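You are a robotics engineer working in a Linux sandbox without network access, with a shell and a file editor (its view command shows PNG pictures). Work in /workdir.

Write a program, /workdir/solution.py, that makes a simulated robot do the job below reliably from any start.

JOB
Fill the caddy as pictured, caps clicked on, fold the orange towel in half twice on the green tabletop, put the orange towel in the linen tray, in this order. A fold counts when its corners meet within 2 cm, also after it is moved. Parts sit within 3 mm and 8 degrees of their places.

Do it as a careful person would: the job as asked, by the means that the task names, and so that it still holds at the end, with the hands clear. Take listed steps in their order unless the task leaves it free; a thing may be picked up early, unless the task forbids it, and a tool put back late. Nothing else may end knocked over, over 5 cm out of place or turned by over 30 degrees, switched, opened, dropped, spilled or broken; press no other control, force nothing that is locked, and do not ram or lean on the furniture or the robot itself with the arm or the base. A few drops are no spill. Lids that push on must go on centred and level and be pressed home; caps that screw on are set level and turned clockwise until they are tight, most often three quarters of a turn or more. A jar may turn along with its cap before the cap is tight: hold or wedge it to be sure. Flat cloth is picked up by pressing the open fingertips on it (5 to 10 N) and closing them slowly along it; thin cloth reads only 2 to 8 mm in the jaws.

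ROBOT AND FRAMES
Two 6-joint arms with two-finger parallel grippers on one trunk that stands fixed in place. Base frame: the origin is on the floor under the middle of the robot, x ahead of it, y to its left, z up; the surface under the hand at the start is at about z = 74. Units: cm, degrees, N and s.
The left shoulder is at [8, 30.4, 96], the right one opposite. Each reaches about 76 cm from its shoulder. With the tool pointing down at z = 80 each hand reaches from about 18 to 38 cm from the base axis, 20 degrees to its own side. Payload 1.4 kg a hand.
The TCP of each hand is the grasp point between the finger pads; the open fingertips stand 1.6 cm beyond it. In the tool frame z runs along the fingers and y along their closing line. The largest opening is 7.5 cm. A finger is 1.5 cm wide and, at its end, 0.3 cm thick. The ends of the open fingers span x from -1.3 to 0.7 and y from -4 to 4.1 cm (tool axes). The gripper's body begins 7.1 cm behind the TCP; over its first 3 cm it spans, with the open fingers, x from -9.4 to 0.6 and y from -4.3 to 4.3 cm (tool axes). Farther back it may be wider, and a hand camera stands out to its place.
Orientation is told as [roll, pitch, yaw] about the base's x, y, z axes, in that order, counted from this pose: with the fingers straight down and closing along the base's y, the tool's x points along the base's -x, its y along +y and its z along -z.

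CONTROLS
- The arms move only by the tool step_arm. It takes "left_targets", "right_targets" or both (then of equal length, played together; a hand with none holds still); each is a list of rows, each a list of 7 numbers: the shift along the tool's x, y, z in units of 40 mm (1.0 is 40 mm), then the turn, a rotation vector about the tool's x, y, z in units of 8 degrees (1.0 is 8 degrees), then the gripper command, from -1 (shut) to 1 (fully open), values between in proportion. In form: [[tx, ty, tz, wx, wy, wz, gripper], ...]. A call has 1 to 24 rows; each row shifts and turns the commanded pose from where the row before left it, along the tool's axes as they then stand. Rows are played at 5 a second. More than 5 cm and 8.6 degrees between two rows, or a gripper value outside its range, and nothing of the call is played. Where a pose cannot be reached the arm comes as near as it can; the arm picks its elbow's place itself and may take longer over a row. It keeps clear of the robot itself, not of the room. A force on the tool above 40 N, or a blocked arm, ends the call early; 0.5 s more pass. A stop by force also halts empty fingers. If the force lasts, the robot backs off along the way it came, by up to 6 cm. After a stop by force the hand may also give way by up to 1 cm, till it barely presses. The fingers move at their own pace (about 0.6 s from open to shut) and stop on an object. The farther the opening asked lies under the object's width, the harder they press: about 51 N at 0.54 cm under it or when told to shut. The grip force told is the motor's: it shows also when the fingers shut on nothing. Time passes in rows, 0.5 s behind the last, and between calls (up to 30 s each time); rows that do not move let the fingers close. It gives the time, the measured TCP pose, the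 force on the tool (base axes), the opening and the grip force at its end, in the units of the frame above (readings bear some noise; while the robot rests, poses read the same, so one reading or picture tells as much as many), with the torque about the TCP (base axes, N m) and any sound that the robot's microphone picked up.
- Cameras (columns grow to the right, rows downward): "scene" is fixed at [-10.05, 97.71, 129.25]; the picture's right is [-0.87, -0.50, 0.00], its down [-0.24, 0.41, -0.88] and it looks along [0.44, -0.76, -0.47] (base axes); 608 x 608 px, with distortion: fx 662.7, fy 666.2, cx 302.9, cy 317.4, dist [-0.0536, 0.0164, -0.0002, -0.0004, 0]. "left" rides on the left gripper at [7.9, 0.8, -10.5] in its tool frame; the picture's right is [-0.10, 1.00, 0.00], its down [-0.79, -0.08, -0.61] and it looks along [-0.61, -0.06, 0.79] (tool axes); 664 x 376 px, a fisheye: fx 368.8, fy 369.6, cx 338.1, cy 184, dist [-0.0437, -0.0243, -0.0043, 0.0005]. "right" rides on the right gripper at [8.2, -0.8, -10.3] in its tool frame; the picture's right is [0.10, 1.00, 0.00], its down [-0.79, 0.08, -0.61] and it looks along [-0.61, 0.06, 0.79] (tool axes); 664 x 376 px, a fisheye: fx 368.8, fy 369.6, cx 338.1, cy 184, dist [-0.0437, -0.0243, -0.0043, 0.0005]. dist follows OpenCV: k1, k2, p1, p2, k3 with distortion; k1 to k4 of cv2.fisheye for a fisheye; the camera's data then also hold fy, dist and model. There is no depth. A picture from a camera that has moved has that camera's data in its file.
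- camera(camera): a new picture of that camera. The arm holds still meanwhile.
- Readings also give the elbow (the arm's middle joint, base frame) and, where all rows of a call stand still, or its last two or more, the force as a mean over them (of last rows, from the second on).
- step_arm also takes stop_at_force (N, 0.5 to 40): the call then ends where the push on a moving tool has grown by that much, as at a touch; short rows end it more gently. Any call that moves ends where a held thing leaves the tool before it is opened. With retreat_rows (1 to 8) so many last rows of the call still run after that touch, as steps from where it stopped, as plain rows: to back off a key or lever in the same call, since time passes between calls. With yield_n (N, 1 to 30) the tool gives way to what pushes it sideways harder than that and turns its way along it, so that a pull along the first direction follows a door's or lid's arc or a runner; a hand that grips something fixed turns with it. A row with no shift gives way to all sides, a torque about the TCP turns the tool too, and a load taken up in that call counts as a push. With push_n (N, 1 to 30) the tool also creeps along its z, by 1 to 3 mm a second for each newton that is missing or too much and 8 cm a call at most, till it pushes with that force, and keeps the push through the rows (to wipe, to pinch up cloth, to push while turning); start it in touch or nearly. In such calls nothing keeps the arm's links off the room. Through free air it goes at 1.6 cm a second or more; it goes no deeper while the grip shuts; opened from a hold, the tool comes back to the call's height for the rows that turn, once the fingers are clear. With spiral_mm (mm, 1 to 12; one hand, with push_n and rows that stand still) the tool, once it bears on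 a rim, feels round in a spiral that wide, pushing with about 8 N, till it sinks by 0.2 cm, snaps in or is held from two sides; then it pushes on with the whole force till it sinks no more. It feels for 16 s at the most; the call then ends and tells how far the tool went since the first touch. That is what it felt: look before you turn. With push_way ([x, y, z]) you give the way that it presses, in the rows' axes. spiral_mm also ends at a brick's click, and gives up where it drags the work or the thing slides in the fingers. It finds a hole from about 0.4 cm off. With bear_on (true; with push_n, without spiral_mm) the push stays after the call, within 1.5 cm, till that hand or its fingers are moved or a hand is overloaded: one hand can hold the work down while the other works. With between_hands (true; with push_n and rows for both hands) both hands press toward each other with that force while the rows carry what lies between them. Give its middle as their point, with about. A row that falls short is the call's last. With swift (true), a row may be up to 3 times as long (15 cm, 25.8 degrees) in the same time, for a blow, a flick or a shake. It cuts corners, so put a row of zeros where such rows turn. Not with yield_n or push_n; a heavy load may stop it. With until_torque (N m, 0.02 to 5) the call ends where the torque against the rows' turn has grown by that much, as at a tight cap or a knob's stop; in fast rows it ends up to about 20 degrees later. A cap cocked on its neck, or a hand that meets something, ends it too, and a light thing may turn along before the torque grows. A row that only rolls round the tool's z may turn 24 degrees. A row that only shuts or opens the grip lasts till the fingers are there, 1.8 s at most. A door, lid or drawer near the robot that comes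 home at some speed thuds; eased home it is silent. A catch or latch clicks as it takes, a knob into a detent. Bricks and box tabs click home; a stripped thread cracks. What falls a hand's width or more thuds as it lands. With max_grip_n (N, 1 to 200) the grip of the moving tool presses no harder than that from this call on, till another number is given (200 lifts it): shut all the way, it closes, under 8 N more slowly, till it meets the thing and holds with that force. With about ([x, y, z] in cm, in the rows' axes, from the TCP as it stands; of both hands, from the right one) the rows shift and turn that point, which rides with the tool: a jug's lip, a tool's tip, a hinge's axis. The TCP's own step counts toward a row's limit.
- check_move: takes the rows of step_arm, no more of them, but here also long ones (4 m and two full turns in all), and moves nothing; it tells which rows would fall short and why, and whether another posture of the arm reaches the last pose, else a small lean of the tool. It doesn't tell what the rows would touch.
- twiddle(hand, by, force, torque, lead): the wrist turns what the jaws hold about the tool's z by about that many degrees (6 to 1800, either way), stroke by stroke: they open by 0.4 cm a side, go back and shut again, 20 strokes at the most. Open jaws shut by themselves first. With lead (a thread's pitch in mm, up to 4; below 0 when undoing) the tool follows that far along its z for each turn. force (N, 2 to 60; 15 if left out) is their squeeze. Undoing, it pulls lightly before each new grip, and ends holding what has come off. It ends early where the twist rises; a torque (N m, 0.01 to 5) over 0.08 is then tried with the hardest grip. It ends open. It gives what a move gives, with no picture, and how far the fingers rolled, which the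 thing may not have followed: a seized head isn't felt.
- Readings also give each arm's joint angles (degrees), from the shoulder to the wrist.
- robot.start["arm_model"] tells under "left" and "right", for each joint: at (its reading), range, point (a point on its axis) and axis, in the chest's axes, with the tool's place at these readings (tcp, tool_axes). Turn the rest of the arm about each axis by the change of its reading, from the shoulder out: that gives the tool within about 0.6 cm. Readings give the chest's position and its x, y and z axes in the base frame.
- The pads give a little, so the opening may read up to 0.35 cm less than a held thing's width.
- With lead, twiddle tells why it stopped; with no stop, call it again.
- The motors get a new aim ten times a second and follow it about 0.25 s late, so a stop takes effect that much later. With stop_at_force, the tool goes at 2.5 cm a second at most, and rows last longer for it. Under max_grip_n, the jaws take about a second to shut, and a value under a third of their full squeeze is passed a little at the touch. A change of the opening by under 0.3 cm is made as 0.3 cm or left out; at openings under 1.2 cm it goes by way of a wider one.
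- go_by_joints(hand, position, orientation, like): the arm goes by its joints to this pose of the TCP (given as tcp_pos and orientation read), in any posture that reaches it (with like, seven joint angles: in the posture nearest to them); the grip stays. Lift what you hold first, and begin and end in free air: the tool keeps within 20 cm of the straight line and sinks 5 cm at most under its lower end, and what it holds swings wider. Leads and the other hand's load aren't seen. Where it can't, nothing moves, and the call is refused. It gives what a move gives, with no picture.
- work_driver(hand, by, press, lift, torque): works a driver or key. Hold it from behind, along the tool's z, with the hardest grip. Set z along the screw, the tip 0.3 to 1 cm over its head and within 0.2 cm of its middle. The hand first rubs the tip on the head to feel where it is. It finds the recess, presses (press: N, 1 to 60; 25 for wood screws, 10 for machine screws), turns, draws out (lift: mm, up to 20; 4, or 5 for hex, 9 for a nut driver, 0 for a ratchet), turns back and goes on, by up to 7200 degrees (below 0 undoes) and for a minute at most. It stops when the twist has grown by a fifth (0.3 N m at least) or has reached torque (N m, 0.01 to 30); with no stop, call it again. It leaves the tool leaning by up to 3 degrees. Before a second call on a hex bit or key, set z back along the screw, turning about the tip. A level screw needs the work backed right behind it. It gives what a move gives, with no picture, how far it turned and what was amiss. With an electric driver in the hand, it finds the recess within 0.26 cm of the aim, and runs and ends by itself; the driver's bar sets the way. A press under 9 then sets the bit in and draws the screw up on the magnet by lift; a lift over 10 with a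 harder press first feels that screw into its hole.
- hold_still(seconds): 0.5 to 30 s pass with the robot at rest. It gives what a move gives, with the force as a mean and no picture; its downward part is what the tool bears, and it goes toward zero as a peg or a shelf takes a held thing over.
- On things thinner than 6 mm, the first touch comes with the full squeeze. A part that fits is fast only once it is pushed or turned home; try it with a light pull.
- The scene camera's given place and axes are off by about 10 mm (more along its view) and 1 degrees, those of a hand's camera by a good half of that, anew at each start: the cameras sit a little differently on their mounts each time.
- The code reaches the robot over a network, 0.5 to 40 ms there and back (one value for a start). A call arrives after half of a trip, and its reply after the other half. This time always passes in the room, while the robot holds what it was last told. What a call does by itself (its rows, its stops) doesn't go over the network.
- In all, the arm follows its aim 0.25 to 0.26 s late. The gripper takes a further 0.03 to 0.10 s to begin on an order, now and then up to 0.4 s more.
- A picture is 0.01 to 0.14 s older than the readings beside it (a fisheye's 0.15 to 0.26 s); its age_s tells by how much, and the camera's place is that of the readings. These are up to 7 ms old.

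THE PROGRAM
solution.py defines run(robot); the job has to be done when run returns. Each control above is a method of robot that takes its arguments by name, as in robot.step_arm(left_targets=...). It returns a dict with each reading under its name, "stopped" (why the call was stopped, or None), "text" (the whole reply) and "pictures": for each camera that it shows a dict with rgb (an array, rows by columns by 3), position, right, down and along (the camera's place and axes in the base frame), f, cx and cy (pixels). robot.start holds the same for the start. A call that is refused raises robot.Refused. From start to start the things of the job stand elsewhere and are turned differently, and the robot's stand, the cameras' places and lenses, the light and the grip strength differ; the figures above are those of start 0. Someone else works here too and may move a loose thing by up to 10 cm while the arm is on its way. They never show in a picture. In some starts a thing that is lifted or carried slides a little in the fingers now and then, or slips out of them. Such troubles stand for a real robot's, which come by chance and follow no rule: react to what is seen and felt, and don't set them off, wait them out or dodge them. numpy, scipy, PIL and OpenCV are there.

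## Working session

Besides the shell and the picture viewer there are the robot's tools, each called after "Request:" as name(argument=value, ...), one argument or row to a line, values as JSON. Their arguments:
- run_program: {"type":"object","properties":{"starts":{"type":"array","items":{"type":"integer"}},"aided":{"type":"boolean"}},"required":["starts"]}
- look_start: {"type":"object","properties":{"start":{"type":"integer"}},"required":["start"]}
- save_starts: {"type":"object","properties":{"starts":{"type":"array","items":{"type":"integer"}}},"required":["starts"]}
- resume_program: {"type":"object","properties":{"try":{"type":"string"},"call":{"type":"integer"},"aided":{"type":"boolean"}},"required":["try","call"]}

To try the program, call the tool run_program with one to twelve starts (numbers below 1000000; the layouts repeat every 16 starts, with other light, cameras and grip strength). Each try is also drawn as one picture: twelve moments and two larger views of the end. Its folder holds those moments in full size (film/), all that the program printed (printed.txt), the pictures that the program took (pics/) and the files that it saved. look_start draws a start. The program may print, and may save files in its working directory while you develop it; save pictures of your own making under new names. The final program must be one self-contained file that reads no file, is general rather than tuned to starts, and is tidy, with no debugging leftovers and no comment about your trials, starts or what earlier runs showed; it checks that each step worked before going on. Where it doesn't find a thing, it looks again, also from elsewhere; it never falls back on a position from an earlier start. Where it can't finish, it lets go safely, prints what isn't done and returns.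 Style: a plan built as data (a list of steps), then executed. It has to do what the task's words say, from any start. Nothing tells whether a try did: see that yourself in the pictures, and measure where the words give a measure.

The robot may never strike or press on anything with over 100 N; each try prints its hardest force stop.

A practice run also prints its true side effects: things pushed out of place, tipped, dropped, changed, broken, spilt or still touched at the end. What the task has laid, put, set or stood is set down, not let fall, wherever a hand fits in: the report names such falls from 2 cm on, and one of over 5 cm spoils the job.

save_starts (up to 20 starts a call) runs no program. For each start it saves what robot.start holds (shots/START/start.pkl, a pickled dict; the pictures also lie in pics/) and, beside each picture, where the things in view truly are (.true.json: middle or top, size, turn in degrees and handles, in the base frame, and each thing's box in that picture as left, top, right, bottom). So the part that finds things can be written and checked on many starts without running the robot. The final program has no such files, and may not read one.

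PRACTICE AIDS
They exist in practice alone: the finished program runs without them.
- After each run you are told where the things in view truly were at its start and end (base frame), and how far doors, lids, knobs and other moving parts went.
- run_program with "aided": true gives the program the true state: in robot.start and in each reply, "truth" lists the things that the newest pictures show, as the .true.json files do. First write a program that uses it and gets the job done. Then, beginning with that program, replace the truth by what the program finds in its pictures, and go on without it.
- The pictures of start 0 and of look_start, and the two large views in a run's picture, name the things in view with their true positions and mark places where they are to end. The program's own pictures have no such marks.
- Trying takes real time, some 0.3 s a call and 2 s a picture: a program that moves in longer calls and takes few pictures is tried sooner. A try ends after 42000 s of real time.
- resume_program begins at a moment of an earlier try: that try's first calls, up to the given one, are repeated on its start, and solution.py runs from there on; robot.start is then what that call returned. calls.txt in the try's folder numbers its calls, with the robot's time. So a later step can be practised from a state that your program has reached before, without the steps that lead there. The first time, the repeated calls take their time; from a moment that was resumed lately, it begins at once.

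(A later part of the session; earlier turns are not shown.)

```bash
cd /workdir && cat dev/dbg.py dev/res.py dev/tdbg.py dev/lab2.py dev/lab3.py dev/b.sh dev/build.sh dev/lg.sh dev/mm.py dev/mc.py
```

```text
import time,pickle
np.set_printoptions(suppress=True,linewidth=250,precision=2)
NAMES={'caddy':'shower caddy','blue bottle':'shampoo bottle','green bottle':'shower gel bottle','pink bottle':'conditioner bottle','mug':'tooth mug','blue cap':'blue bottle cap','green cap':'green bottle cap','pink cap':'pink bottle cap','soap':'guest soap','brush':'small nail brush','coin holder':'token holder','coin':'shower coin'}
TRUTH={};SNAPS=[];KEYS=set()
_print=print;LOG=open('log.txt','w')
def note(*a): _print('  [%d]'%(len(SNAPS)-1),*a,file=LOG,flush=True)
def print(*a): note('##',*a);_print(' '.join(map(str,a))[:150])
def snapshot(sc):
    return dict(bare=np.packbits(sc.bare),mean=sc.mean.copy(),cov=sc.cov.copy(),arms={a.name:{k:copy.deepcopy(v) for k,v in vars(a).items() if k not in('errors','index','kin')} for a in sc.rig.arms},
        things={n:(t.holder.name if t.holder else None,t.offset,t.placed,t.seated) for n,t in sc.things.items()})
_look=Scene.look
def _look2(self,arm):
    rb=self.rig.robot;snap=snapshot(self);snap['arm']=arm.name
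    class P:
        def camera(s,camera):
            p=rb.camera(camera=camera);snap['truth']=p.get('truth',[]);snap['pic']={k:v for k,v in p['pictures'][camera].items() if k!='rgb'};return p
    self.rig.robot=P()
    try: v=_look(self,arm)
    finally: self.rig.robot=rb
    for t in snap['truth']: TRUTH[t['name']]=t
    v.number=len(SNAPS);SNAPS.append(snap);cv2.imwrite('r%03d.png'%v.number,v.rgb[...,::-1].astype(np.uint8));return v
Scene.look=_look2
_update=Scene.update
def _update2(self,view,wanted=None):
    seen=_update(self,view,wanted)
    im=np.ascontiguousarray(view.rgb[...,::-1].astype(np.uint8))
    for t in self.things.values():
        if t.found:
            for x in outline(view,t.shape,t.pose(),self.around(view,t))[1]: cv2.circle(im,tuple(np.rint(x*16).astype(int)),10,(0,0,255) if t in seen else (255,255,0),-1,cv2.LINE_AA,4)
    cv2.imwrite('o%03d.jpg'%view.number,im[::-1,::-1])
    return seen
Scene.update=_update2
_take=Rig.take
def _take2(self,reply):
    new=[k for k in reply if not k.startswith(('left','right','chest')) and k not in('stopped','text','t','pictures','truth','stops so far')]
    if new: note('REPLY t',reply.get('t'),{k:reply[k] for k in new})
    _take(self,reply)
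Rig.take=_take2
def tru(n): return np.array(TRUTH[NAMES[n]]['centre']) if NAMES[n] in TRUTH else np.zeros(3)
def dump(): pickle.dump(SNAPS,open('snaps.pkl','wb'))
def resumed(robot,runs):
    class F: start=pickle.load(open('/workdir/shots/0/start.pkl','rb'))
    rig=Rig(F);sc=Scene(rig);rig.robot=robot
    name,pic=next(iter(robot.start['pictures'].items()))
    allsn=[(norm(vec(*s['pic']['position'])-pic['position']),run,i,s) for run,i in runs for s in [pickle.load(open('/workdir/runs/%s/snaps.pkl'%run,'rb'))[i]]]
    d,run,i,snap=min(allsn,key=lambda e:e[0]);note('resumed',run,i,d)
    n=len(snap['mean']);sc.mean[:n]=snap['mean'];sc.cov[:n,:n]=snap['cov']
    for a in rig.arms: vars(a).update(copy.deepcopy(snap['arms'][a.name]))
    for n,(h,o,pl,se) in snap['things'].items():
        t=sc.things[n];t.holder=None if h is None else sc.things.get(h) or getattr(rig,h);t.offset=o;t.placed=pl;t.seated=se
    if 'bare' in snap: sc.bare=np.unpackbits(snap['bare'])[:sc.bare.size].reshape(sc.bare.shape)>0
    return rig,sc,snap
TDBG={'n':0,'k':0,'obj':None}
class Counted:
    def __init__(s,robot): s.r=robot
    def __getattr__(s,name):
        f=getattr(s.r,name)
        if name in('start','Refused'): return f
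        def g(**k):
            TDBG['n']+=1;r=f(**k)
            for t in r.get('truth') or []: TRUTH[t['name']]=t
            return r
        return g
_snapshot=snapshot
def snapshot(sc):
    d=_snapshot(sc);d['call']=TDBG['n']+1;o=TDBG['obj']
    if o is not None:
        d['state']={k:copy.deepcopy({a.name:x for a,x in v.items()} if isinstance(v,dict) else v) for k,v in vars(o).items() if k not in('rig','scene','hands','left','right','arms')}
    return d
def note(*a): _print('  [%d c%d]'%(len(SNAPS)-1,SNAPS[-1]['call'] if SNAPS else 0),*a,file=LOG,flush=True)
def truec(): return np.array(TRUTH['orange towel']['own_corners'])
def tell(label=''):
    t=TRUTH.get('orange towel');rig=TDBG['rig'];f=lambda v:' '.join('%.1f'%x for x in v)
    hands=['L',f(tip_of(rig.left)),rig.left.width,'R',f(tip_of(rig.right)),rig.right.width]
    if t is None: return note(label,*hands)
    C=truec();note(label,' | '.join(map(f,C)),'sides',f(np.linalg.norm(C-np.roll(C,-1,0),axis=1)),'open',t['lies_open'],*hands)
def shot(label=''):
    r=TDBG['rig'].robot.camera(camera='scene');cv2.imwrite('s%03d.png'%TDBG['k'],np.asarray(r['pictures']['scene']['rgb'])[...,::-1]);tell('s%d %s'%(TDBG['k'],label));TDBG['k']+=1
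def begin(robot,runs=()):
    """a fresh rig, or the state of the snapshot that the try is resumed from"""
    if len(robot.start['pictures'])>1:
        rig=Rig(Counted(robot));TDBG['rig']=rig;return rig,Scene(rig),None
    name,pic=next(iter(robot.start['pictures'].items()))
    def unlike(run,i): return np.abs(cv2.imread('/workdir/runs/%s/r%03d.png'%(run,i))[...,::-1].astype(float)-pic['rgb']).mean()
    close=[(run,i) for run in runs for i,s in enumerate(pickle.load(open('/workdir/runs/%s/snaps.pkl'%run,'rb'))) if norm(vec(*s['pic']['position'])-pic['position'])<0.3]
    rig,sc,snap=resumed(robot,[min(close,key=lambda e:unlike(*e))]);rig.robot=Counted(robot);TDBG['rig']=rig;TDBG['n']=snap.get('call',0)
    for t in snap['truth']: TRUTH[t['name']]=t
    return rig,sc,snap
def adopt(obj,snap):
    TDBG['obj']=obj
    for k,v in (snap or {}).get('state',{}).items(): setattr(obj,k,{getattr(obj.rig,a):x for a,x in v.items()} if isinstance(v,dict) else v)
    return obj
def setup(robot,runs=()):
    global rig,sc,L,R,H
    rig,sc,snap=begin(robot,runs);L,R=rig.arms;H=Hands(rig,sc);return snap
def see(arm): return Silhouette(sc.look(arm))
def go(lines,**k): H.steer({a:[l[a] for l in lines] for a in lines[0]},**k)
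def taut(make,w0,w1,step=2,lim=1.2):
    for w in np.arange(w0,w1,step):
        go([make(w)],rest=1);got=(tip_of(L)-tip_of(R))[1];note('  w',w,round(got,2),L.width,R.width)
        if w-got>lim: break
    return got
def corners(arm,thick=CLOTH):
    cs=[c for c in Silhouette(sc.look(arm),thick).corners() if c.flaw<0.9];note('corners',arm.name,[(c.point[:2].round(1).tolist(),round(c.angle),round(float(c.flaw),2),round(bearing(inward(c)))) for c in cs]);return cs
def take(arm,c,toward,depth=3.8,side=1.5,gap=1.2,pitch=-15,way=1):
    for k in range(2):
        i=int(np.argmax(c.edges@unit(level(toward)-c.point)));along=c.edges[i];into=cross(UP,along)*(1-2*i)
        p=H.plan(arm,c.point+depth*into+side*along,-into,depth+gap,[bearing(along*way)],pitch)
        if k==0:
            H.hover(arm,p,2.5);c=min(corners(arm)+[c._replace(point=c.point+1.5*UP)],key=lambda d:norm(d.point-c.point));c=c._replace(point=level(c.point))
    ok=H.pinch(arm,p);see(arm);tell('took');return p
PITCH={'left':-15,'right':-15}
def sheet(x,z,y,w,fwd=0,yaw=0):
    u=heading(yaw+90)
    for f in range(fwd,130,2):
        P={a:hand_at(vec(x,y,z)+a.side*u*w/2,yaw-90,f,PITCH[a.name]) for a in (L,R)}
        if all(a.reaches(T,margin=3) for a,T in P.items()): return P
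    raise Trouble('no sheet pose %s'%((x,y,z),))
def line(x,z,yl,w,yaws,pitch=(0,0)): return {L:hand_at((x,yl,z),yaws[0],0,pitch[0]),R:hand_at((x,yl-w,z),yaws[1],0,pitch[1])}
def run(robot):
    try: body(robot)
    except Exception as e:
        import traceback;print('TROUBLE',e);note(' < '.join('%s:%d'%(f.name,f.lineno) for f in traceback.extract_tb(e.__traceback__)[::-1]))
    finally: dump()
def near(arm,p,thick=CLOTH):
    cs=Silhouette(sc.look(arm),thick).corners();c=min(cs+[Corner(p+5*UP,np.eye(3)[:2],0,9)],key=lambda c:norm(c.point-p)+2*min(c.flaw,1));c=c._replace(point=level(c.point))
    note('corner',arm.name,c.point[:2],round(c.angle),round(float(c.flaw),2),round(bearing(inward(c))),'tip',tip_of(arm));return c
def tails(B,t=1): return {a:near(a,B[a],t).point for a in (L,R)}
def pinches(B,d,z,way,opening=6.8,side=1.8):
    u=unit(B[L]-B[R]);f=cross(u,UP)
    return {a:Pinch(B[a]+way*d*f-a.side*side*u+z*UP,-way*f,opening,bearing(f)-90,PITCH[a.name],2) for a in (L,R)}
def at(B,d,z,way,roll=0): return {a:hand_at(p.point,p.yaw,roll,p.pitch) for a,p in pinches(B,d,z,way).items()}
class B: c=vec(43,-9,74);yaw=0
def bp(d,s=0,z=0): return B.c+d*heading(B.yaw)+s*heading(B.yaw+90)+z*UP
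def held(d,z,w,yaws=(-90,90),pitch=(-10,-10)): return {a:hand_at(bp(d,a.side*w/2,z),B.yaw+y,0,p) for a,y,p in zip((L,R),yaws,pitch)}
def spot(arm,p,thick=CLOTH,lim=3):
    cs=[c for c in Silhouette(sc.look(arm),thick).corners() if norm(c.point-level(p))<lim]
    c=min(cs,key=lambda c:norm(c.point-level(p))/lim+c.flaw,default=None)
    note('corner',arm.name,c and (c.point[:2],round(c.angle),round(float(c.flaw),2),round(bearing(inward(c)))),len(cs),'tip',tip_of(arm));return c
def corner_pinch(arm,c,toward,depth=3.8,side=1.5,pitch=-10):
    i=int(np.argmax(c.edges@unit(level(toward)-c.point)));along=c.edges[i];into=cross(UP,along)*(1-2*i)
    return H.plan(arm,c.point+depth*into+side*along,-into,depth+1.2,[bearing(along)],pitch)
def take_corners(C,toward):
    P={}
    for a,c in C.items():
        H.hover(a,corner_pinch(a,c,toward[a]),2.5);C[a]=c=spot(a,c.point) or c;P[a]=corner_pinch(a,c,toward[a])
    H.pinch(P)
    for a in C: see(a)
    tell('took');return P
def stretch(make,w0,w1=60,step=1.5,lim=1.2):
    for w in np.arange(w0,w1,step):
        go([make(w)],rest=1);got=norm(tip_of(L)-tip_of(R))
        if w-got>lim: break
    note('span',w,got,L.width,R.width);return got
def lines(arm):
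    S=see(arm);note('straights',[s[:,:2].round(1).tolist() for s in S.straights()],'corners',[(c.point[:2].round(1).tolist(),round(c.angle),round(float(c.flaw),2),round(bearing(inward(c)))) for c in S.corners() if c.flaw<0.9]);return S
#!/bin/bash
cd /workdir; dev/build.sh dev/dbg.py dev/res.py dev/tdbg.py dev/lab2.py dev/lab3.py dev/lab4.py dev/$1.py
#!/bin/bash
# dev/build.sh [dev files...] : src + extras -> solution.py
cd /workdir
python3 - "$@" <<'P'
import sys,glob
fs=sorted(glob.glob('src/*.py'))+sys.argv[1:]
open('solution.py','w').write('\n\n\n'.join(open(f).read().strip('\n') for f in fs)+'\n')
compile(open('solution.py').read(),'solution.py','exec')
P
#!/bin/bash
# lg.sh RUNNO : the log of a run
for f in /workdir/runs/$1*/log.txt; do echo "== $f"; sed 's/array//g;s/np.float64//g;s/  */ /g' $f | cut -c1-${2:-230}; done
"""mm.py RUNNO COLS SCALE r4 s2 ... : montage of hand (upright) and cropped scene pictures"""
import sys,glob;sys.path.insert(0,'/workdir/dev')
from mont import mont
import cv2
R=glob.glob('/workdir/runs/%s*/'%sys.argv[1])[0];ims=[]
for k in sys.argv[4:]:
    im=cv2.imread(R+'%s%03d.%s'%(k[0].lower(),int(k[1:]),'jpg' if k[0]=='o' else 'png'))
    if im is None: continue
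    im=im[::-1,::-1].copy() if k[0]=='r' else im if k[0]=='o' else cv2.resize(im[0:344] if k[0]=='S' else im[130:400,70:547],(664,376))
    cv2.putText(im,k,(3,16),0,0.6,(0,255,255),1);ims.append(im)
mont(ims,'/workdir/v/m.png',int(sys.argv[2]),float(sys.argv[3]))
"""mc.py RUN COLS SCALE snaps.. : hand pictures with the true corners marked"""
import sys;__name__='x';exec(open('/workdir/dev/c3.py').read());sys.path.insert(0,'/workdir/dev')
from mont import mont
run=glob.glob('runs/%s*'%sys.argv[1])[0][5:];S,rig,sc,go=load(run,int(run.split('start')[1])%16);ims=[]
for i in map(int,sys.argv[4:]):
    arm=go(i);v=sc.look(arm);im=np.ascontiguousarray(v.rgb[::-1,::-1,::-1].astype(np.uint8))
    for t in S[i]['truth']:
        if t['name']=='orange towel':
            for k,p in enumerate(v.project(np.array(t['own_corners']))):
                p=(663-int(p[0]),375-int(p[1]));cv2.circle(im,p,3,(255,0,0),-1);cv2.putText(im,str(k),p,0,0.6,(255,255,255),1)
    cv2.putText(im,'r%d'%i,(3,16),0,0.6,(0,255,255),1);ims.append(im)
mont(ims,'/workdir/v/m.png',int(sys.argv[2]),float(sys.argv[3]))
```

```bash
cd /workdir && cat src/40_scene.py src/50_reach.py
```

```text
# ---------------------------------------------------------------- where things are

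class Scene:
    """A Kalman filter over both arms' errors and the spots of the things on the table, and a map of the bare table."""

    MAP = lattice((0, 90), (-80, 80), (TABLE_Z, TABLE_Z), 1.0).reshape(161, 91, 3)

    def __init__(self, rig):
        self.rig, self.things = rig, job_things()
        self.caddy, self.tray = self.things["caddy"], self.things["tray"]
        self.bare, size = np.zeros(self.MAP.shape[:2], bool), len(Arm.ERRORS)
        self.mean = np.r_[Arm.ERRORS, Arm.ERRORS, np.zeros(3 * len(self.things))]
        self.cov = np.diag(np.r_[Arm.SPREADS, Arm.SPREADS, np.ones(3 * len(self.things))] ** 2)
        for i, arm in enumerate(rig.arms):
            arm.index, arm.errors = np.arange(size) + i * size, self.mean[i * size:(i + 1) * size]
        for i, thing in enumerate(self.things.values()):
            first = 2 * size + 3 * i
            thing.index, thing.spot = np.arange(3) + first, self.mean[first:first + 3]

    def look(self, arm):
        """A new picture from a hand's camera, with that hand's fingers masked."""
        view = View(self.rig.robot.camera(camera=arm.name)["pictures"][arm.name])
        local, kept = arm.index[15:], math.exp(-arm.travelled / 45)
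        self.mean[local] *= kept
        self.cov[local] *= kept
        self.cov[:, local] *= kept
        self.cov[local, local] += (1 - kept ** 2) * Arm.SPREADS[15:] ** 2
        view.arm, view.pose, arm.travelled = arm, arm.camera(), 0.0
        fingers = finger_shape(round(max(arm.width, 0.0), 2))
        if arm.width > 3 and not self.held_by(arm):
            self.measure_fingers(view, fingers)
        robot = view.cover(fingers, arm.pose(), 5) | view.facing(FURNITURE[:1])
        view.labels[robot & view.showing(1 << DARK | 1 << GREY)] = UNSEEN
        view.labels[view.cover(fingers, arm.pose(), 1)] = UNSEEN
        steep = np.linalg.norm(self.MAP - view.eye, axis=2) < 2 * (view.eye[2] - TABLE_Z)
        lying = all(hand.width > 3 for hand in self.rig.arms)
        self.bare |= steep & view.showing(1 << TABLE | lying << ORANGE, view.labels_at(view.project(self.MAP)))
        return view

    def room(self, without=None):
        """A function that tells how far points lie inside the bare table, with one thing thought away."""
        free = ndimage.binary_fill_holes(ndimage.binary_opening(self.bare, np.ones((5, 5))))
        gaps = ndimage.distance_transform_edt(free) - ndimage.distance_transform_edt(~free) + 0.5 - free
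        for thing in self.things.values():
            if thing.found and thing.holder is None and thing is not without:
                local = apply(inverse(thing.pose()), self.MAP.reshape(-1, 3))
                gaps = np.min([gaps] + [piece.gap(local - 9 * UP).reshape(gaps.shape) for piece in thing.shape[:2]], axis=0)

        def inside(points):
            cells = np.moveaxis(points - self.MAP[0, 0], -1, 0)[1::-1]
            return ndimage.map_coordinates(gaps, cells, order=1, mode="nearest")
        return inside

    def held_by(self, arm):
        return [thing for thing in self.things.values() if thing.holder is arm]

    def rates(self, view, where, index):
        """How the pose at which something appears in a picture changes with the state."""
        H, seen = np.zeros((6, len(self.mean))), where()
        for i in np.r_[view.arm.index, index].astype(int):
            self.mean[i] += 0.01
            H[:, i] = difference(view.pose @ inverse(view.arm.camera()) @ where(), seen) / 0.01
            self.mean[i] -= 0.01
        return H

    def correct(self, view, H, spread, step, information):
        """Take in a fitted pose, which lies a step from the expected one."""
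        prior = np.linalg.inv(spread)
        gain = self.cov @ H.T @ prior
        self.mean += gain @ step
        self.cov -= gain @ (spread - np.linalg.inv(prior + information)) @ gain.T
        view.pose = view.arm.camera()

    def measure_fingers(self, view, fingers):
        tool, H = view.arm.pose(), self.rates(view, view.arm.pose, [])
        spread = H @ self.cov @ H.T + np.linalg.inv(stiffness(0.12, 0.5))
        reach = 40 if spread[0, 0] > 0.1 else 10
        fit = fit_outline(view, fingers, tool, np.linalg.inv(spread), reach=reach, against_dark=True)
        if fit.good(35, 0.5):
            self.correct(view, H, spread, difference(fit.pose, tool), fit.information)

    def spread_of(self, view, thing):
        """The rates of a thing's apparent pose, and its covariance."""
        base = thing
        while isinstance(base.holder, Thing):
            base = base.holder
        H = self.rates(view, thing.pose, base.index)
        sight, size = thing.pose()[:3, 3] - view.eye, 2 * max(piece.radius for piece in thing.shape)
        noise = np.linalg.inv(stiffness(0.03, 0.25 + 5 / size) if base is thing else stiffness(0.15, 2.5))
        noise[:3, :3] += np.outer(sight, sight) * (0.004 + 0.001 * norm(sight) / size) ** 2
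        return H, H @ self.cov @ H.T + noise

    def around(self, view, thing):
        """The other things that may hide a part of this one."""
        middle = apply(thing.pose(), (0, 0, thing.height / 2))
        reach = max(piece.radius for piece in thing.shape) + 7
        return [(other.shape, other.pose()) for other in self.things.values() if other.found and other is not thing
                and norm(cross(other.pose()[:3, 3] - middle, unit(middle - view.eye))) < reach + 8 * other.large]

    def forget(self, thing, spot, shift=3.0, turn=15.0):
        """Start a thing's spot afresh."""
        thing.spot[:] = spot
        self.cov[thing.index] = self.cov[:, thing.index] = 0
        self.cov[thing.index, thing.index] = vec(shift, shift, turn) ** 2

    def measure(self, view, thing, start=None, share=0.6):
        """Fit a thing's outline from where it is expected, or from another start. Returns the fit, if it is sound."""
        expected = thing.pose()
        if not view.inside(view.project(apply(expected, (0, 0, thing.height / 2))), -25 - 20 * thing.height - 200 * thing.large):
            return None
        H, spread = self.spread_of(view, thing)
        prior, others = np.linalg.inv(spread), self.around(view, thing)
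        fit = fit_outline(view, thing.shape, expected if start is None else start, prior, others,
                          reach=10, centre=expected)
        step = difference(fit.pose, expected)
        inner = view.cover(thing.shape, fit.pose, -2) & (view.labels != UNSEEN)
        for shape, place in others:
            if norm(place[:3, 3] - view.eye) < norm(expected[:3, 3] - view.eye) + 4 and shape is not CADDY:
                inner &= ~view.cover(shape, place)
        filled = view.showing(thing.colours)[inner].sum() / max(inner.sum(), 1)
        enough = 0.4 * len(outline(view, thing.shape, fit.pose, others, whole=True)[0])
        surprise = step @ prior @ step
        glimpsed = start is None and thing.found and fit.good(30, 0.75) and surprise < 20
        if not (glimpsed or fit.good(max(12, min(enough, 110)), share)) or filled < 0.7 or surprise > 40:
            return None
        self.correct(view, H, spread, step, fit.information)
        return fit

    def find(self, view, thing, roam=0.0):
        """Look for a loose thing where it is expected, then round about. One that was moved gets a new spot."""
        doubt = 0.0
        if thing.found:
            doubt = math.sqrt(np.trace(self.spread_of(view, thing)[1][:2, :2]))
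            if doubt < 1.2 and self.measure(view, thing, share=0.7):
                return True
            centre, reach = thing.spot.copy(), max(roam, 1.5 + 3 * doubt)
        else:
            centre, reach = view.on_level(view.centre, TABLE_Z), 45.0
        old = self.mean.copy(), self.cov.copy()
        spots = self.candidates(view, thing, centre, reach)
        if doubt > 1.2 and thing.large:
            spots += sorted(centre + lattice((-6, 6), (-6, 6), (0, 0), 1.5), key=lambda spot: norm(spot - centre))
        for spot in spots:
            spot[2] = thing.spot[2] + wrap(spot[2] - thing.spot[2], thing.period or 1e-6)
            if thing.found and self.measure(view, thing, on_table(*spot)):
                return True
        for spot in spots if not thing.found or (roam and doubt < 1.2) else []:
            self.forget(thing, spot)
            if self.measure(view, thing, share=0.68):
                thing.put_on(None, None)
                return True
            self.mean[:], self.cov = old[0], old[1].copy()
        thing.hints += [] if thing.found else spots[:2]
        return False

    def in_plain_sight(self, view, thing):
        """Whether nearly all of a thing would show in a picture."""
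        points = np.vstack([piece.corners[::5] for piece in thing.shape])
        eye_level = norm(thing.pose()[:3, 3] - view.eye)
        mask = view.labels == UNSEEN
        for shape, place in self.around(view, thing):
            if norm(place[:3, 3] - view.eye) < eye_level + 3 and shape is not CADDY:
                mask = mask | view.cover(shape, place)
        pixels = view.project(apply(thing.pose(), points))
        hidden = view.sample(mask.astype(np.float32), pixels[None]).ravel() > 0
        return eye_level < 48 and (view.inside(pixels, 4) & ~hidden).mean() > 0.9

    def candidates(self, view, thing, centre, reach):
        if thing is self.tray:
            return search(view, TRAY, centre, reach, np.arange(-90, 90, 8), 0.9)
        if thing is not self.caddy:
            yaws = np.arange(0, thing.period or 1, 10)
            return [spot for spot in search(view, thing.rough, centre, reach, yaws) if self.may_lie_at(spot)]
        rings = [(vec(*RINGS[name]), spot[:2]) for name, colour in COLOURS.items()
                 for spot in search(view, ring_shape(colour), centre, reach + 8, [0], 0.4)]
        pairs = []
        for (a, seen_a), (b, seen_b) in itertools.combinations(rings, 2):
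            if norm(a - b) > 1 and abs(norm(seen_a - seen_b) / norm(a - b) - 1) < 0.17:
                yaw = bearing(seen_a - seen_b) - bearing(a - b)
                pairs.append((-norm(a - b), vec(*((seen_a + seen_b) / 2 - turn_z(yaw)[:2, :2] @ (a + b) / 2), yaw)))
        return [spot for _, spot in sorted(pairs, key=lambda pair: pair[0])][:5]

    def may_lie_at(self, spot):
        """Loose things lie between the robot and the picture board, whose drawings are not to be taken for them."""
        x, y, _ = apply(inverse(self.caddy.pose()), (*spot[:2], TABLE_Z))
        return self.caddy.found and spot[0] > 12 and -34 < x < 8.5 and -50 < y < 30

    def update(self, view, wanted=None):
        """Find or refresh the loose things in a picture: the large ones, then with those masked the small ones."""
        seen, things = set(), list(self.things.values())
        for group in [things[:5]] + [[thing] for thing in things[5:]]:
            for thing in group:
                if thing.holder is None and thing.name != "coin" and (thing is not self.tray or view.arm is self.rig.right):
                    due = thing.found and self.in_plain_sight(view, thing)
                    if self.find(view, thing, 14.0 if due or thing is wanted else 0.0):
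                        seen.add(thing)
                    elif due and self.shows_table(view, thing):
                        thing.lose()
                elif thing.seated and thing.name.endswith("bottle") and self.measure(view, thing, share=0.7):
                    seen.add(thing)
            for thing in group:
                if thing.found:
                    self.mask(view, thing)
        return seen

    def mask(self, view, thing):
        """Blank a thing out of a picture, but for what stands before it."""
        T, own = thing.pose(), np.zeros(view.labels.shape, bool)
        for colours in {piece.colours for piece in thing.shape}:
            own |= view.cover([piece for piece in thing.shape if piece.colours == colours], T, 2) & view.showing(colours or thing.colours)
        for shape, place in self.around(view, thing):
            if norm(place[:3, 3] - view.eye) < norm(T[:3, 3] - view.eye) + 6 * (thing is self.caddy) and shape is not CADDY:
                own &= ~view.cover(shape, place, 3)
        view.labels[own] = UNSEEN

    def glance(self):
        """Take hints of where missing things may be from the room's camera."""
        view = View(self.rig.robot.camera(camera="scene")["pictures"]["scene"])
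        for thing in self.things.values():
            if thing.found:
                self.mask(view, thing)
        for thing in self.things.values():
            if not thing.found and thing.holder is None and thing is not self.tray:
                thing.hints += self.candidates(view, thing, vec(40, 25), 45.0)[:2]

    def shows_table(self, view, thing):
        """Whether there is bare table where a thing should surely be."""
        sure = np.trace(self.spread_of(view, thing)[1][:2, :2]) < 0.5
        return sure and (view.labels[view.cover(thing.shape, thing.pose())] == TABLE).mean() > 0.7

    def refit(self, view, thing, about, prior):
        """The pose of a thing that may be off the table, fitted about one of its points, or None."""
        others, expected = self.around(view, thing), thing.pose()
        if thing.name == "soap":
            view = copy.copy(view)
            white = view.cover(CADDY, self.caddy.pose(), 3) & view.showing(self.things["soap"].colours)
            beside = white & ~view.cover(thing.shape, expected, 10)
            if beside.sum() > 300:
                plain = white & (cv2.blur(view.creamy, (3, 3)) < np.median(view.creamy[beside]) + 0.2)
                view.labels = np.where(plain, OTHER, view.labels)
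            others = [([piece.painted(OTHER) for piece in shape] if shape is CADDY else shape, T) for shape, T in others]
        shape = [piece.moved(-about) for piece in thing.shape]
        if thing.name == "brush":
            shape[1] = shape[1].painted(WOOD, YELLOW, ORANGE, OTHER)
        for reach in (12, 30):
            fit = fit_outline(view, shape, expected @ pose(about), prior, others, reach=reach)
            if fit.good(12, 0.55):
                return fit.pose @ pose(-about)
        return None

    def measure_held(self, view, thing):
        """Refit how a thing sits in the fingers. Returns whether it showed."""
        tool = view.arm.pose()
        axes = np.kron(np.eye(2), tool[:3, :3])
        prior = axes @ stiffness((0.3, 0.1, 0.3), (1.5, 4, 0.7 if thing.period else 2)) @ axes.T
        seen = self.refit(view, thing, apply(inverse(thing.offset), PAD), prior)
        if seen is not None:
            thing.offset = inverse(tool) @ seen
        return seen is not None

    def measure_seated(self, view, thing):
        """Refit how a thing sits on another. Returns whether it showed."""
        if thing.name == "brush":
            wood = view.showing(1 << WOOD | 1 << YELLOW | 1 << ORANGE)
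            inside, around = (wood & view.cover(thing.shape[1:], thing.pose(), grow) for grow in (3, 25))
            return inside.sum() > max(150, 0.9 * around.sum())
        seen = self.refit(view, thing, vec(0, 0, thing.height / 2), stiffness(0.25, 5))
        if seen is not None:
            thing.offset = inverse(thing.holder.pose()) @ seen
        return seen is not None
# ---------------------------------------------------------------- room for the hand

CRUISE = 90.0


@functools.lru_cache(maxsize=32)
def finger_points(opening):
    points = []
    for z in np.arange(1.65, -6.5, -0.8):
        back = np.interp(-z, (-1.65, 0.62, 2.9, 4.9, 5.6), (-0.75, -2.55, -4.7, -7.7, -9.6))
        thickness = np.interp(-z, (-1.65, 0.62, 3.0, 6.0), (0.3, 0.7, 1.6, 2.4))
        for x in np.linspace(back, 0.55, 2 + int(0.55 - back)):
            outer = opening / 2 + np.interp(x, (back, 0.55), (0.3 + 0.25 * thickness, thickness))
            points += [(x, side * y, z) for side in (1, -1) for y in (opening / 2, outer)]
    return np.array(points)


def clearance(scene, T, opening, between=()):
    """How near the hand at T comes to anything but the table. The fingers may touch what is between them."""
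    body = apply(T, HAND_BODY)
    points = np.vstack([body, apply(T, finger_points(round(opening, 1)))])
    gaps = [from_trunk(points) - 0.5, body[:, 2].min() - TABLE_Z - 0.8]
    if scene.caddy.found:
        local = apply(inverse(scene.caddy.pose()), points)
        gaps.append(np.maximum(0.8 * (7.5 + 0.73 * local[:, 2] - local[:, 0]), -34 - local[:, 1]).min())
    for thing in scene.things.values():
        if thing.found and not isinstance(thing.holder, Arm):
            local = apply(inverse(thing.pose()), body if thing in between else points)
            local = local[np.linalg.norm(local, axis=1) < 18]
            low = 2.1 if thing is scene.caddy else 0.0
            gaps += [piece.gap(local).min() for piece in thing.shape if len(local) and piece.high[2] > low]
    return min(gaps)


def bulk(arm, q):
    """Balls that make up an arm at these joint angles: their middles and radii."""
    T, joints, _ = arm.kin.chain(q)
    hand = apply(T, np.vstack([HAND_BODY, finger_points(5.0)[::4]]))
    links = np.vstack([np.linspace(joints[i], joints[i + 1], count) for i, count in ((2, 9), (3, 3), (4, 3))])
    return np.vstack([hand, links]), np.r_[np.zeros(len(hand)), np.full(len(links), 4.5)]


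def apart(arm, T, other, q=None):
    """How far an arm with its hand at T keeps from the other arm."""
    joints = arm.joints_for(T)
    if joints is None:
        return -math.inf
    (mine, sizes), (theirs, their_sizes) = bulk(arm, joints), bulk(other, other.here if q is None else q)
    return (cdist(mine, theirs) - sizes[:, None] - their_sizes).min()


def facing(arm, point):
    """The hand's most natural yaw at a point."""
    return float(np.clip(0.6 * bearing(point - arm.kin.points[0]), -45, 45))


def in_line_of_sight(scene, eye, point):
    """Whether neither the robot nor a tall thing stands between an eye and a point."""
    rays = unit(point + np.array([(0, 0, 0), (0, 0, TABLE_Z - point[2])]) - eye)
    solids = [(piece, np.eye(4)) for piece in FURNITURE]
    solids += [(piece, thing.pose()) for thing in scene.things.values() if thing.found and thing.height > 5
               and not isinstance(thing.holder, Arm) and norm((thing.pose()[:3, 3] - point)[:2]) > 2 for piece in thing.shape[:3]]
    return all(piece.entry(apply(inverse(T), eye), rays @ T[:3, :3]).min() > norm(point - eye) for piece, T in solids)


def vantage(scene, arm, point, height, pitch=-5.0, yaw=None):
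    """A free pose, with the TCP at a height, from which the hand's camera has a point well in view."""
    yaw = facing(arm, point) if yaw is None else yaw
    choices = itertools.product((0, 15, -15, 30, -30, 50, -50, 75, -75, 100, -100), (0, 10, -10, -20, 20), (25, 18, 32), (0, 4))
    hidden = []
    for turn, lean, angle, rise in sorted(choices, key=lambda c: abs(c[0]) + 1.5 * abs(c[1]) + 2 * abs(c[2] - 25) + 6 * c[3]):
        R = tool_axes(0, pitch + lean, yaw + turn)
        eye, ray = R @ arm.mount[:3, 3], R @ vec(-math.sin(math.radians(angle)), 0, math.cos(math.radians(angle)))
        if ray[2] < -0.3:
            T = pose(point - eye - ray * (point[2] - eye[2] - height - rise) / ray[2], R)
            clear = in_line_of_sight(scene, T[:3, 3] + eye, point)
            if (clear or not hidden) and clearance(scene, T, WIDEST) > 1.5 and arm.reaches(T):
                if clear:
                    return T
                hidden.append(T)
    if not hidden:
        raise Trouble(f"the {arm.name} hand finds no place to look at {point.round()} from")
    return hidden[0]


# A grip: the height of the point taken on the thing, that point in the tool's frame, the jaws' width for each
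# turn of the hand against the thing (None: any turn), the squeeze, the room beside the fingers, the best pitch.
Grip = namedtuple("Grip", "height point widths force room pitch")

# A hold: the hand's poses in the frames of the thing and of its seat, and the jaws' width on it and before.
Hold = namedtuple("Hold", "pick place width opening gaps cost")


def comfort(gap):
    return float(np.interp(gap, (-1, 0, 0.5, 1.5), (-6, -2, -0.4, 0)))


def choose_hold(scene, arm, thing, grip, base, seat, ways_in, shunned=()):
    """How to take a thing and seat it upright, with the most room for the hand at both ends.

    ways_in are the poses, in the seat's frame, that the thing passes on its way there.
    """
    thin, lying = thing.name == "coin", thing.pose()
    between = (thing, thing.holder, None if base is scene.caddy else base)

    def best(at, turn, roll, pitch, opening, tried=()):
        ranked, upright = [], bearing(at[:3, 0])
        for yaw in range(-120, 121, 10) if turn is None else [wrap(upright + turn)]:
            R = tool_axes(roll, pitch, yaw)
            T = pose(apply(at, (0, 0, grip.height)) - R @ grip.point, R)
            gap = clearance(scene, T, opening, between)
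            repeats = sum(math.degrees(norm(rotvec(R @ other.T))) < 14 for other in tried)
            hidden = at is lying and not in_line_of_sight(scene, apply(T, arm.mount[:3, 3]) + 3 * UP, at[:3, 3] + UP)
            cost = abs(wrap(yaw - facing(arm, at[:3, 3]))) / 150 + 0.8 * repeats + 0.5 * hidden - comfort(gap)
            ranked.append((cost, gap, T))
        for cost, gap, T in sorted(ranked, key=lambda entry: entry[0]):
            passed = [shifted(T, 5 * UP)] if at is lying else [at @ way @ inverse(at) @ T for way in ways_in]
            if gap > -0.6 and arm.reaches(T, *passed, margin=3.0):
                least = min(gap, clearance(scene, passed[-1], opening, between))
                return cost + comfort(gap) - comfort(least), least, inverse(at) @ T
        return math.inf, None, None

    def cheapest(entries):
        return min(entries, key=lambda entry: entry[0])

    def taken(turns, width, roll, pitches):
        entries = []
        for room, turn, pitch in itertools.product((grip.room, 0.55 * grip.room), turns, pitches):
            opening = min(WIDEST, width + 2 * room)
            cost, gap, T = best(lying, turn, roll, pitch, opening, shunned)
            entries.append((cost + 0.6 * (grip.room - room) + abs(pitch - grip.pitch) / 120, gap, T, opening))
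        return cheapest(entries)

    options, pitches = [], range(30, -51, -5)
    any_way = taken((0, 180), grip.widths[0], 0, pitches) if thin else None
    for (turn, width), pitch in itertools.product(grip.widths.items(), pitches):
        turns = [None] if turn is None else [turn, turn + 180]
        for roll in range(-12, 13, 3) if thin else (0, 8, -8) if turn else (0,):
            cost, gap, place = cheapest(best(seat, way, roll, pitch, width + 0.5) for way in turns)
            if place is not None:
                pick = any_way or taken(turns, width, roll, [pitch])
                cost += pick[0] + abs(pitch - grip.pitch) / 120 + abs(roll) / 30 + 0.3 * bool(turn)
                options.append((cost, Hold(pick[2], place, width, pick[3], (pick[1], gap), cost)))
    cost, hold = min(options, key=lambda entry: entry[0], default=(math.inf, None))
    return hold if cost < math.inf else None


def free_spots(scene, thing):
    """Places on the table that are easy to reach, the clearest first."""
    others = np.array([other.pose()[:3, 3] for other in scene.things.values() if other.found and other is not thing])
    others = np.vstack([others, apply(scene.caddy.pose(), lattice((-6, 6), (-11, 11), (0, 0), 4))])
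    spots = lattice((30, 42), (10, 50), (TABLE_Z, TABLE_Z), 2.0)
    room = np.linalg.norm((spots[:, None] - others)[..., :2], axis=2).min(axis=1)
    worth = np.minimum(room, 11) - 0.1 * np.linalg.norm(spots - thing.pose()[:3, 3], axis=1)
    return [spots[i] for i in np.argsort(-worth) if scene.may_lie_at(spots[i] + (-3, 3, 0))]
```

```bash
cd /workdir && cat src/60_parts.py; tail -5 runs/061_start36/calls.txt | cut -c1-200; sed -n '430,440p' runs/061_start36/calls.txt | cut -c1-150
```

```text
# ---------------------------------------------------------------- filling the caddy

SURVEY = [(36, 28, 96, 0, 0), (22, 46, 98, 0, 0), (23, 14, 98, 0, 0), (30, 40, 98, 0, 80), (30, 22, 98, 0, -70),
          (40, 50, 96, -10, 0), (42, 8, 96, -10, 0), (28, 22, 98, 0, 95), (24, 54, 98, 5, 35), (26, 4, 96, 0, -30)]
PARK = {"left": (30, 44, 99, -10, 0), "right": (28, -33, 100, -10, 0)}
PECKS = [0, -0.1, 0.1, 0, -0.22, 0.22, 0]

# The toe's way in: how far it is drawn past its place, how far it dips under the rim, and the share of the lean.
TOE_FIRST = [(-0.38, 0.1, 1), (-0.33, 0.4, 1), (-0.1, 0.45, 1), (0.13, 0.48, 1), (0.33, 0.5, 1),
             (0.33, 0.55, 0.75), (0.28, 0.62, 0.5), (0.22, 0.7, 0.25), (0.15, 0.82, 0)]

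# A seat: what goes in, onto what and where, how it is taken, how far below the rim it ends, the point of its
# bottom that goes in first, the lean (degrees about x and y) that makes that point the lowest, the way it is
# then drawn against the wall, and whether it clicks.
Seat = namedtuple("Seat", "thing base at grip depth toe lean draw clicks", defaults=((0, 0, 0),) * 3 + (False,))


def station(x, y, z, pitch, yaw):
    return pose((x, y, z), tool_axes(0, pitch, yaw))


def clicked(sounds):
    return "snap" in sounds or "click" in sounds


class Filler:
    """Takes the loose parts with the left hand and seats them."""

    def __init__(self, rig, scene):
        self.rig, self.scene, self.arm = rig, scene, rig.left
        self.seat = self.thing = self.base = self.hold = self.home = None

    def look(self, wanted=None):
        view = self.scene.look(self.arm)
        for thing in self.scene.held_by(self.arm):
            if not self.is_holding():
                raise Trouble(f"the {thing.name} has left the fingers")
            self.scene.measure_held(view, thing)
        return self.scene.update(view, wanted)

    def is_holding(self):
        return self.arm.width > max(0.07, self.hold.width - 0.6) and self.arm.width < self.hold.width + 0.35

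    def survey(self, wanted=None, least=3):
        """Look over the table from one place after another, and closely at each hint, until the things are found."""
        scene, arm = self.scene, self.arm
        places = [station(*place) for place in SURVEY if arm.reaches(station(*place))]
        for count in range(24):
            missing = [thing for thing in wanted or scene.things.values() if not thing.found and thing is not scene.tray]
            if count >= least and not missing:
                return
            if count == max(least, 1):
                scene.glance()
            hinted = [thing.holder or thing for thing in missing if (thing.holder or thing).hints]
            if count >= least and hinted and count % 3 < 2:
                spot = hinted[0].hints.pop(0)
                hinted[0].hints = [other for other in hinted[0].hints if norm((other - spot)[:2]) > 3]
                try:
                    place = vantage(scene, arm, vec(*spot[:2], TABLE_Z + hinted[0].height / 2), CRUISE + 2, -15)
                except Trouble:
                    continue
            elif places:
                place = places.pop(0)
            else:
                continue
            self.rig.travel(arm, place, 93.0, WIDEST)
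            self.look()

    def fill(self, seat):
        """Seat a part, starting over when it was moved, has slipped or does not go in."""
        self.seat, self.thing, self.base = seat, self.scene.things[seat.thing], self.scene.things[seat.base]
        if self.base is not self.scene.caddy and not self.base.seated:
            raise Trouble(f"the {self.base.name} is not in its place")
        tried, staged = [], False
        for _ in range(8):
            self.survey([self.thing, self.base], 0)
            if not (self.thing.found and self.base.found):
                raise Trouble(f"the {self.thing.name} is not to be found")
            try:
                rim = seat.depth * UP
                ways_in = [pose(rim + 3 * UP), self.leant(rim + UP, 1), self.leant(rim - 0.5 * UP, 1)]
                hold = choose_hold(self.scene, self.arm, self.thing, seat.grip, self.base,
                                   self.base.pose() @ pose(seat.at), ways_in, tried)
                if hold is None or (hold.cost > 3.0 and not staged):
                    staged = True
                    self.stage(tried)
                    continue
                self.take(hold, tried)
                self.bring()
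                self.insert()
                fast = seat.clicks and self.press()
                self.release(self.base, pose(seat.at))
                self.check(fast)
                return
            except Trouble as trouble:
                print(f"{self.thing.name}: {trouble}")
                self.recover()
        raise Trouble(f"the {self.thing.name} would not go into its place")

    def stage(self, tried):
        """Move a thing that no one grip can take to its seat to where it is easier to get at."""
        spots = free_spots(self.scene, self.thing)[::3]
        self.carry([on_table(*spot[:2], yaw) for spot, yaw in zip(spots, (0, 30, -30, 60, -60, 0))], tried)

    def carry(self, places, tried):
        """Set the thing down at the first of some places that the hand can take it to, and return that place."""
        for place in places:
            hold = choose_hold(self.scene, self.arm, self.thing, self.seat.grip, self.scene.caddy, place, [pose(4 * UP)], tried)
            if hold is not None:
                self.take(hold, tried)
                self.home = None, None, place @ pose(R=self.upright())
                self.set_down()
                tried.clear()
                return place
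        raise Trouble("the hand has no room to take it")

    def shift_holder(self, places):
        """Stand the coin's holder at one of some places, and see that it is there."""
        self.seat, self.thing, self.base = ASIDE, self.scene.things[ASIDE.thing], self.scene.caddy
        tried = []
        for _ in range(6):
            self.survey([self.thing], 0)
            if not self.thing.found:
                break
            try:
                goal = self.carry(places, tried)[:3, 3]
                self.rig.travel(self.arm, vantage(self.scene, self.arm, goal, CRUISE - 2), CRUISE - 2, WIDEST)
                if self.spots(self.thing) and norm(self.thing.pose()[:3, 3] - goal) < 2:
                    return
            except Trouble as trouble:
                print(f"{self.thing.name}: {trouble}")
                self.recover()
        raise Trouble(f"the {self.thing.name} could not be moved")

    def take(self, hold, tried):
        """Close in on the thing, looking at each stage, grip it and lift it."""
        rig, scene, arm, thing, grip = self.rig, self.scene, self.arm, self.thing, self.seat.grip
        self.hold = hold
        planned = thing.pose()
        tried.append((planned @ hold.pick)[:3, :3])
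        _, pitch, yaw = tool_angles(tried[-1])
        rig.travel(arm, vantage(scene, arm, apply(planned, (0, 0, thing.height / 2)), CRUISE, pitch, yaw), CRUISE, WIDEST)
        for stage, rise in enumerate((thing.height - grip.height + 2.2, 0.0, 0.0)):
            if not self.spots(thing) and (stage == 0 or not thing.found):
                raise Trouble("it does not show where it was")
            drift = difference(thing.pose(), planned)
            if norm(drift[:3]) > 1.2 or norm(drift[3:]) > 0.2:
                tried.clear()
                raise Trouble("it has been moved")
            target = shifted(thing.pose() @ hold.pick, rise * UP)
            if stage == 0:
                rig.travel(arm, target, CRUISE, hold.opening)
            elif stage == 1:
                rig.move(arm, target, 1.0, rest=2)
            else:
                rig.trim(arm, target, within=0.12)
                rig.trim(arm, target, within=0.3)
        rig.set_jaws([arm], 0.0, rest=5, max_grip_n=grip.force)
        note("took", arm.width, vec(*hold.gaps, hold.cost), tool_angles(arm.pose()[:3, :3]), tool_angles((self.base.pose() @ hold.place)[:3, :3]), apply(inverse(arm.pose()), thing.pose()[:3, 3]) - inverse(hold.pick)[:3, 3])
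        if not self.is_holding():
            raise Trouble("the fingers missed it")
        self.home = thing.holder, thing.offset, thing.pose()
        offset = inverse(arm.pose()) @ thing.pose()
        if thing.period:
            across = max((sign * axis for axis in offset[:3, :2].T for sign in (1, -1)), key=lambda axis: axis[1])
            offset = nudged(offset, np.r_[0, 0, 0, cross(across, vec(0, 1, 0))])
        offset[1, 3] -= apply(offset, (0, 0, grip.height))[1]
        thing.put_on(arm, offset)
        rig.move(arm, shifted(arm.pose(), 3 * UP), 1.0, rest=2)
        self.look()

    def spots(self, thing):
        """Look, and tell whether the thing showed."""
        if thing.holder is None or thing.holder.name == "coin holder":
            return (thing.holder or thing) in self.look(thing.holder or thing)
        view = self.scene.look(self.arm)
        unmasked = view.copy()
        self.scene.update(view)
        unmasked.pose = view.pose
        return self.scene.measure_seated(unmasked, thing)

    def carrying_level(self):
        return max(CRUISE, CRUISE - 2.5 + self.arm.pose()[2, 3] - self.thing.pose()[2, 3])

    def leant(self, shift, leaning):
        """The thing's pose in its seat's frame, for a shift of its toe and a share of its lean."""
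        return pose(vec(*self.seat.toe) + shift, rot(np.radians(self.seat.lean) * leaning)) @ pose(-vec(*self.seat.toe))

    def upright(self):
        """How the thing will be turned in its seat."""
        R = (self.hold.place @ inverse(self.hold.pick))[:3, :3]
        return R if self.thing.name == "coin" else turn_z(bearing(R[:, 0]))

    def hand_for(self, shift, leaning=0.0):
        seated = self.base.pose() @ pose(self.seat.at) @ self.leant(shift, leaning) @ pose(R=self.upright())
        return seated @ inverse(self.thing.offset)

    def foot(self):
        """Where the thing is, from its seat."""
        return apply(inverse(self.base.pose()), self.thing.pose()[:3, 3]) - self.seat.at

    def lower(self, shift, leaning=0.0, step=0.4, rest=0):
        self.rig.creep(self.arm, self.hand_for(shift, leaning), self.thing.offset[:3, 3], step, rest=rest)

    def bring(self):
        self.rig.travel(self.arm, self.hand_for((0, 0, self.seat.depth + 3.0)), self.carrying_level())
        note("bring", [t.name for t in self.look(self.scene.caddy) if t.seated or t is self.scene.caddy])

    def insert(self):
        """Lower the thing into its seat. It goes in toe first, is drawn against the wall and stood up.

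        Where it meets the rim, lift it, look again and try a little aside. A touch from below turns the wrist
        forward, so what is not drawn in is offered a little short.
        """
        arm, rim, way = self.arm, self.seat.depth * UP, vec(*self.seat.draw)
        probe, short = max(-0.1, self.seat.depth - 1.5) * UP, 0.0 if way.any() else -0.2
        for peck in PECKS:
            aside = vec(short, peck, 0)
            start = aside - 0.38 * way + rim
            self.lower(start + UP, 1, 0.7, rest=2)
            self.look()
            self.lower(start + 0.35 * UP, 1)
            if way.any():
                poses = [self.hand_for(aside + slide * way + rim - dip * UP, lean) for slide, dip, lean in TOE_FIRST]
                self.rig.play({arm: arm.along(poses + [self.hand_for(aside + 0.08 * way + probe)])}, rest=2)
            else:
                self.rig.trim(arm, self.hand_for(start + 0.15 * UP), self.thing.offset[:3, 3], 0.16)
                self.lower(aside + probe, step=0.3, rest=2)
            self.look()
            x, y, z = self.foot()
            note("peck", aside, "seen", self.foot(), round(tilt_of(self.thing.pose()), 1), arm.force)
            sunk, tilt = self.seat.depth - z, tilt_of(self.thing.pose() @ pose(R=self.upright().T))
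            if sunk > 0.9 or (sunk > 0.45 and math.hypot(x, y) < 0.5 and tilt < 4):
                if probe[2] > 0:
                    self.lower(vec(x, y, -0.1))
                return
            short = float(np.clip(short - 0.15 * np.sign(x) * (abs(x) > 0.45), -0.5, 0.2))
            self.lower(aside + rim + 1.8 * UP, step=0.8)
        raise Trouble("it does not go in")

    def press(self):
        """Press straight down, harder and harder. Returns whether it clicked."""
        rig, arm = self.rig, self.arm
        rig.heard, rest = "", arm.here
        rig.set_jaws([arm], 0.0, max_grip_n=45)
        try:
            for push in (8, 14, 20, 25, 30, 34):
                rig.play({arm: [rest] * 2}, push=-push * UP, rest=2)
                note("press", push, self.foot(), arm.force, rig.heard)
                if clicked(rig.heard):
                    break
            rig.play({arm: [rest] * 3})
        except Stopped as stop:
            print(f"{self.thing.name}: {stop}")
        return clicked(rig.heard)

    def release(self, holder, offset):
        self.thing.put_on(holder, offset)
        self.rig.set_jaws([self.arm], min(WIDEST, self.arm.width + 0.7), rest=3)
        self.rig.rise(self.arm, max(CRUISE, self.arm.pose()[2, 3] + 5))

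    def check(self, fast):
        """See that the thing sits in its place. One that lies on the rim stays known as it lies there."""
        thing = self.thing
        middle = apply(thing.pose(), (0, 0, thing.height / 2))
        for pitch, yaw in ((-15, 0), (-10, -45), (-10, 45)):
            self.rig.travel(self.arm, vantage(self.scene, self.arm, middle, CRUISE, pitch, yaw), CRUISE, WIDEST)
            if self.spots(thing):
                x, y, z = self.foot()
                note("check", self.foot(), round(tilt_of(thing.pose()), 1), thing.offset[:3, 0], fast)
                astray = math.hypot(x, y) > 0.35 + 0.3 * self.seat.depth or z > 0.2 + 0.23 * self.seat.depth
                if not fast and (astray or tilt_of(thing.pose()) > 6):
                    raise Trouble("it sits askew")
                break
        else:
            note("check failed")
        if self.seat.clicks and not fast:
            raise Trouble("it has not clicked")
        thing.put_on(self.base, pose(self.seat.at), seated=True)

    def set_down(self):
        """Put what the hand holds where it is at home."""
        rig, arm, thing = self.rig, self.arm, self.thing
        holder, offset, place = self.home
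        try:
            rig.travel(arm, shifted(place @ inverse(thing.offset), 4 * UP), self.carrying_level())
            self.scene.measure_held(self.scene.look(arm), thing)
            rig.move(arm, shifted(place @ inverse(thing.offset), -0.15 * UP), 0.5, rest=1)
        except Trouble as trouble:
            print(f"{thing.name}: {trouble}")
        if holder is None:
            self.scene.forget(thing, (*thing.pose()[:2, 3], bearing(thing.pose()[:3, 0])), 0.4, 4.0)
        self.release(holder, offset)

    def recover(self):
        """Leave the hand empty and high. What it still holds is set down where it came from."""
        rig, arm, thing = self.rig, self.arm, self.thing
        if thing.holder is arm and self.is_holding():
            self.set_down()
            return
        if thing.holder is arm:
            thing.hints = [vec(*thing.pose()[:2, 3], 0)]
            thing.lose()
        rig.set_jaws([arm], max(arm.width, self.hold.opening) if self.hold else WIDEST)
        rig.rise(arm, CRUISE)


BOTTLE_GRIP = Grip(6.6, PAD, {None: 3.8}, 20, 1.2, -10)
CAP_GRIP = Grip(1.3, PAD, {None: 2.7}, 25, 1.0, -10)
ASIDE = Seat("coin holder", None, None, Grip(1.0, PAD + (0, 0, 0.3), {0: 0.9}, 15, 1.2, -5), 0.0)
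SEATS = [*(Seat(f"{name} bottle", "caddy", (*at, FLOOR), BOTTLE_GRIP, 2.57, (-1.89, 0, 0), (0, -9, 0), (-1, 0, 0))
           for name, at in RINGS.items()),
         *(Seat(f"{name} cap", f"{name} bottle", (0, 0, COLLAR), CAP_GRIP, 1.16, (-0.95, 0, 0), (0, -9, 0), (1, 0, 0), True)
           for name in RINGS),
         Seat("soap", "caddy", (*SOAP_DISH, FLOOR), Grip(2.3, PAD, {0: 5.0, 90: 3.4}, 15, 1.0, -28), 0.87,
              (-1.7, 2.5, 0), (-8, -12.5, 0), (-1, 0.7, 0)),
         Seat("brush", "caddy", (*BRUSH_DISH, FLOOR), Grip(2.3, PAD, {0: 6.4, 90: 2.4}, 15, 1.0, -28), 0.87,
              (-1.2, 3.2, 0), (-6.3, -17, 0), (-1, 0.7, 0)),
         Seat("mug", "caddy", (*MUG_RING, FLOOR), Grip(5.6, PAD, {None: 4.85}, 12, 1.2, -20), 1.57,
              (-2.15, 0, 0), (0, -7, 0), (-1, 0, 0)),
         Seat("coin", "caddy", (*SLOT, FLOOR + 1.3), Grip(0.0, PAD + (0.4, 0, 1.05), {0: 0.2}, 15, 1.0, -15), 1.22)]
441 724.5 s camera
442 724.5 s camera
443 729.5 s step_arm
444 729.5 s camera
445 729.6 s camera
430 710.8 s step_arm
431 714.2 s step_arm
432 715.8 s step_arm
433 715.8 s camera
434 715.8 s camera
435 715.9 s camera
436 717.1 s step_arm
437 718.5 s step_arm
438 719.6 s step_arm
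439 722.9 s step_arm
440 724.5 s step_arm
```

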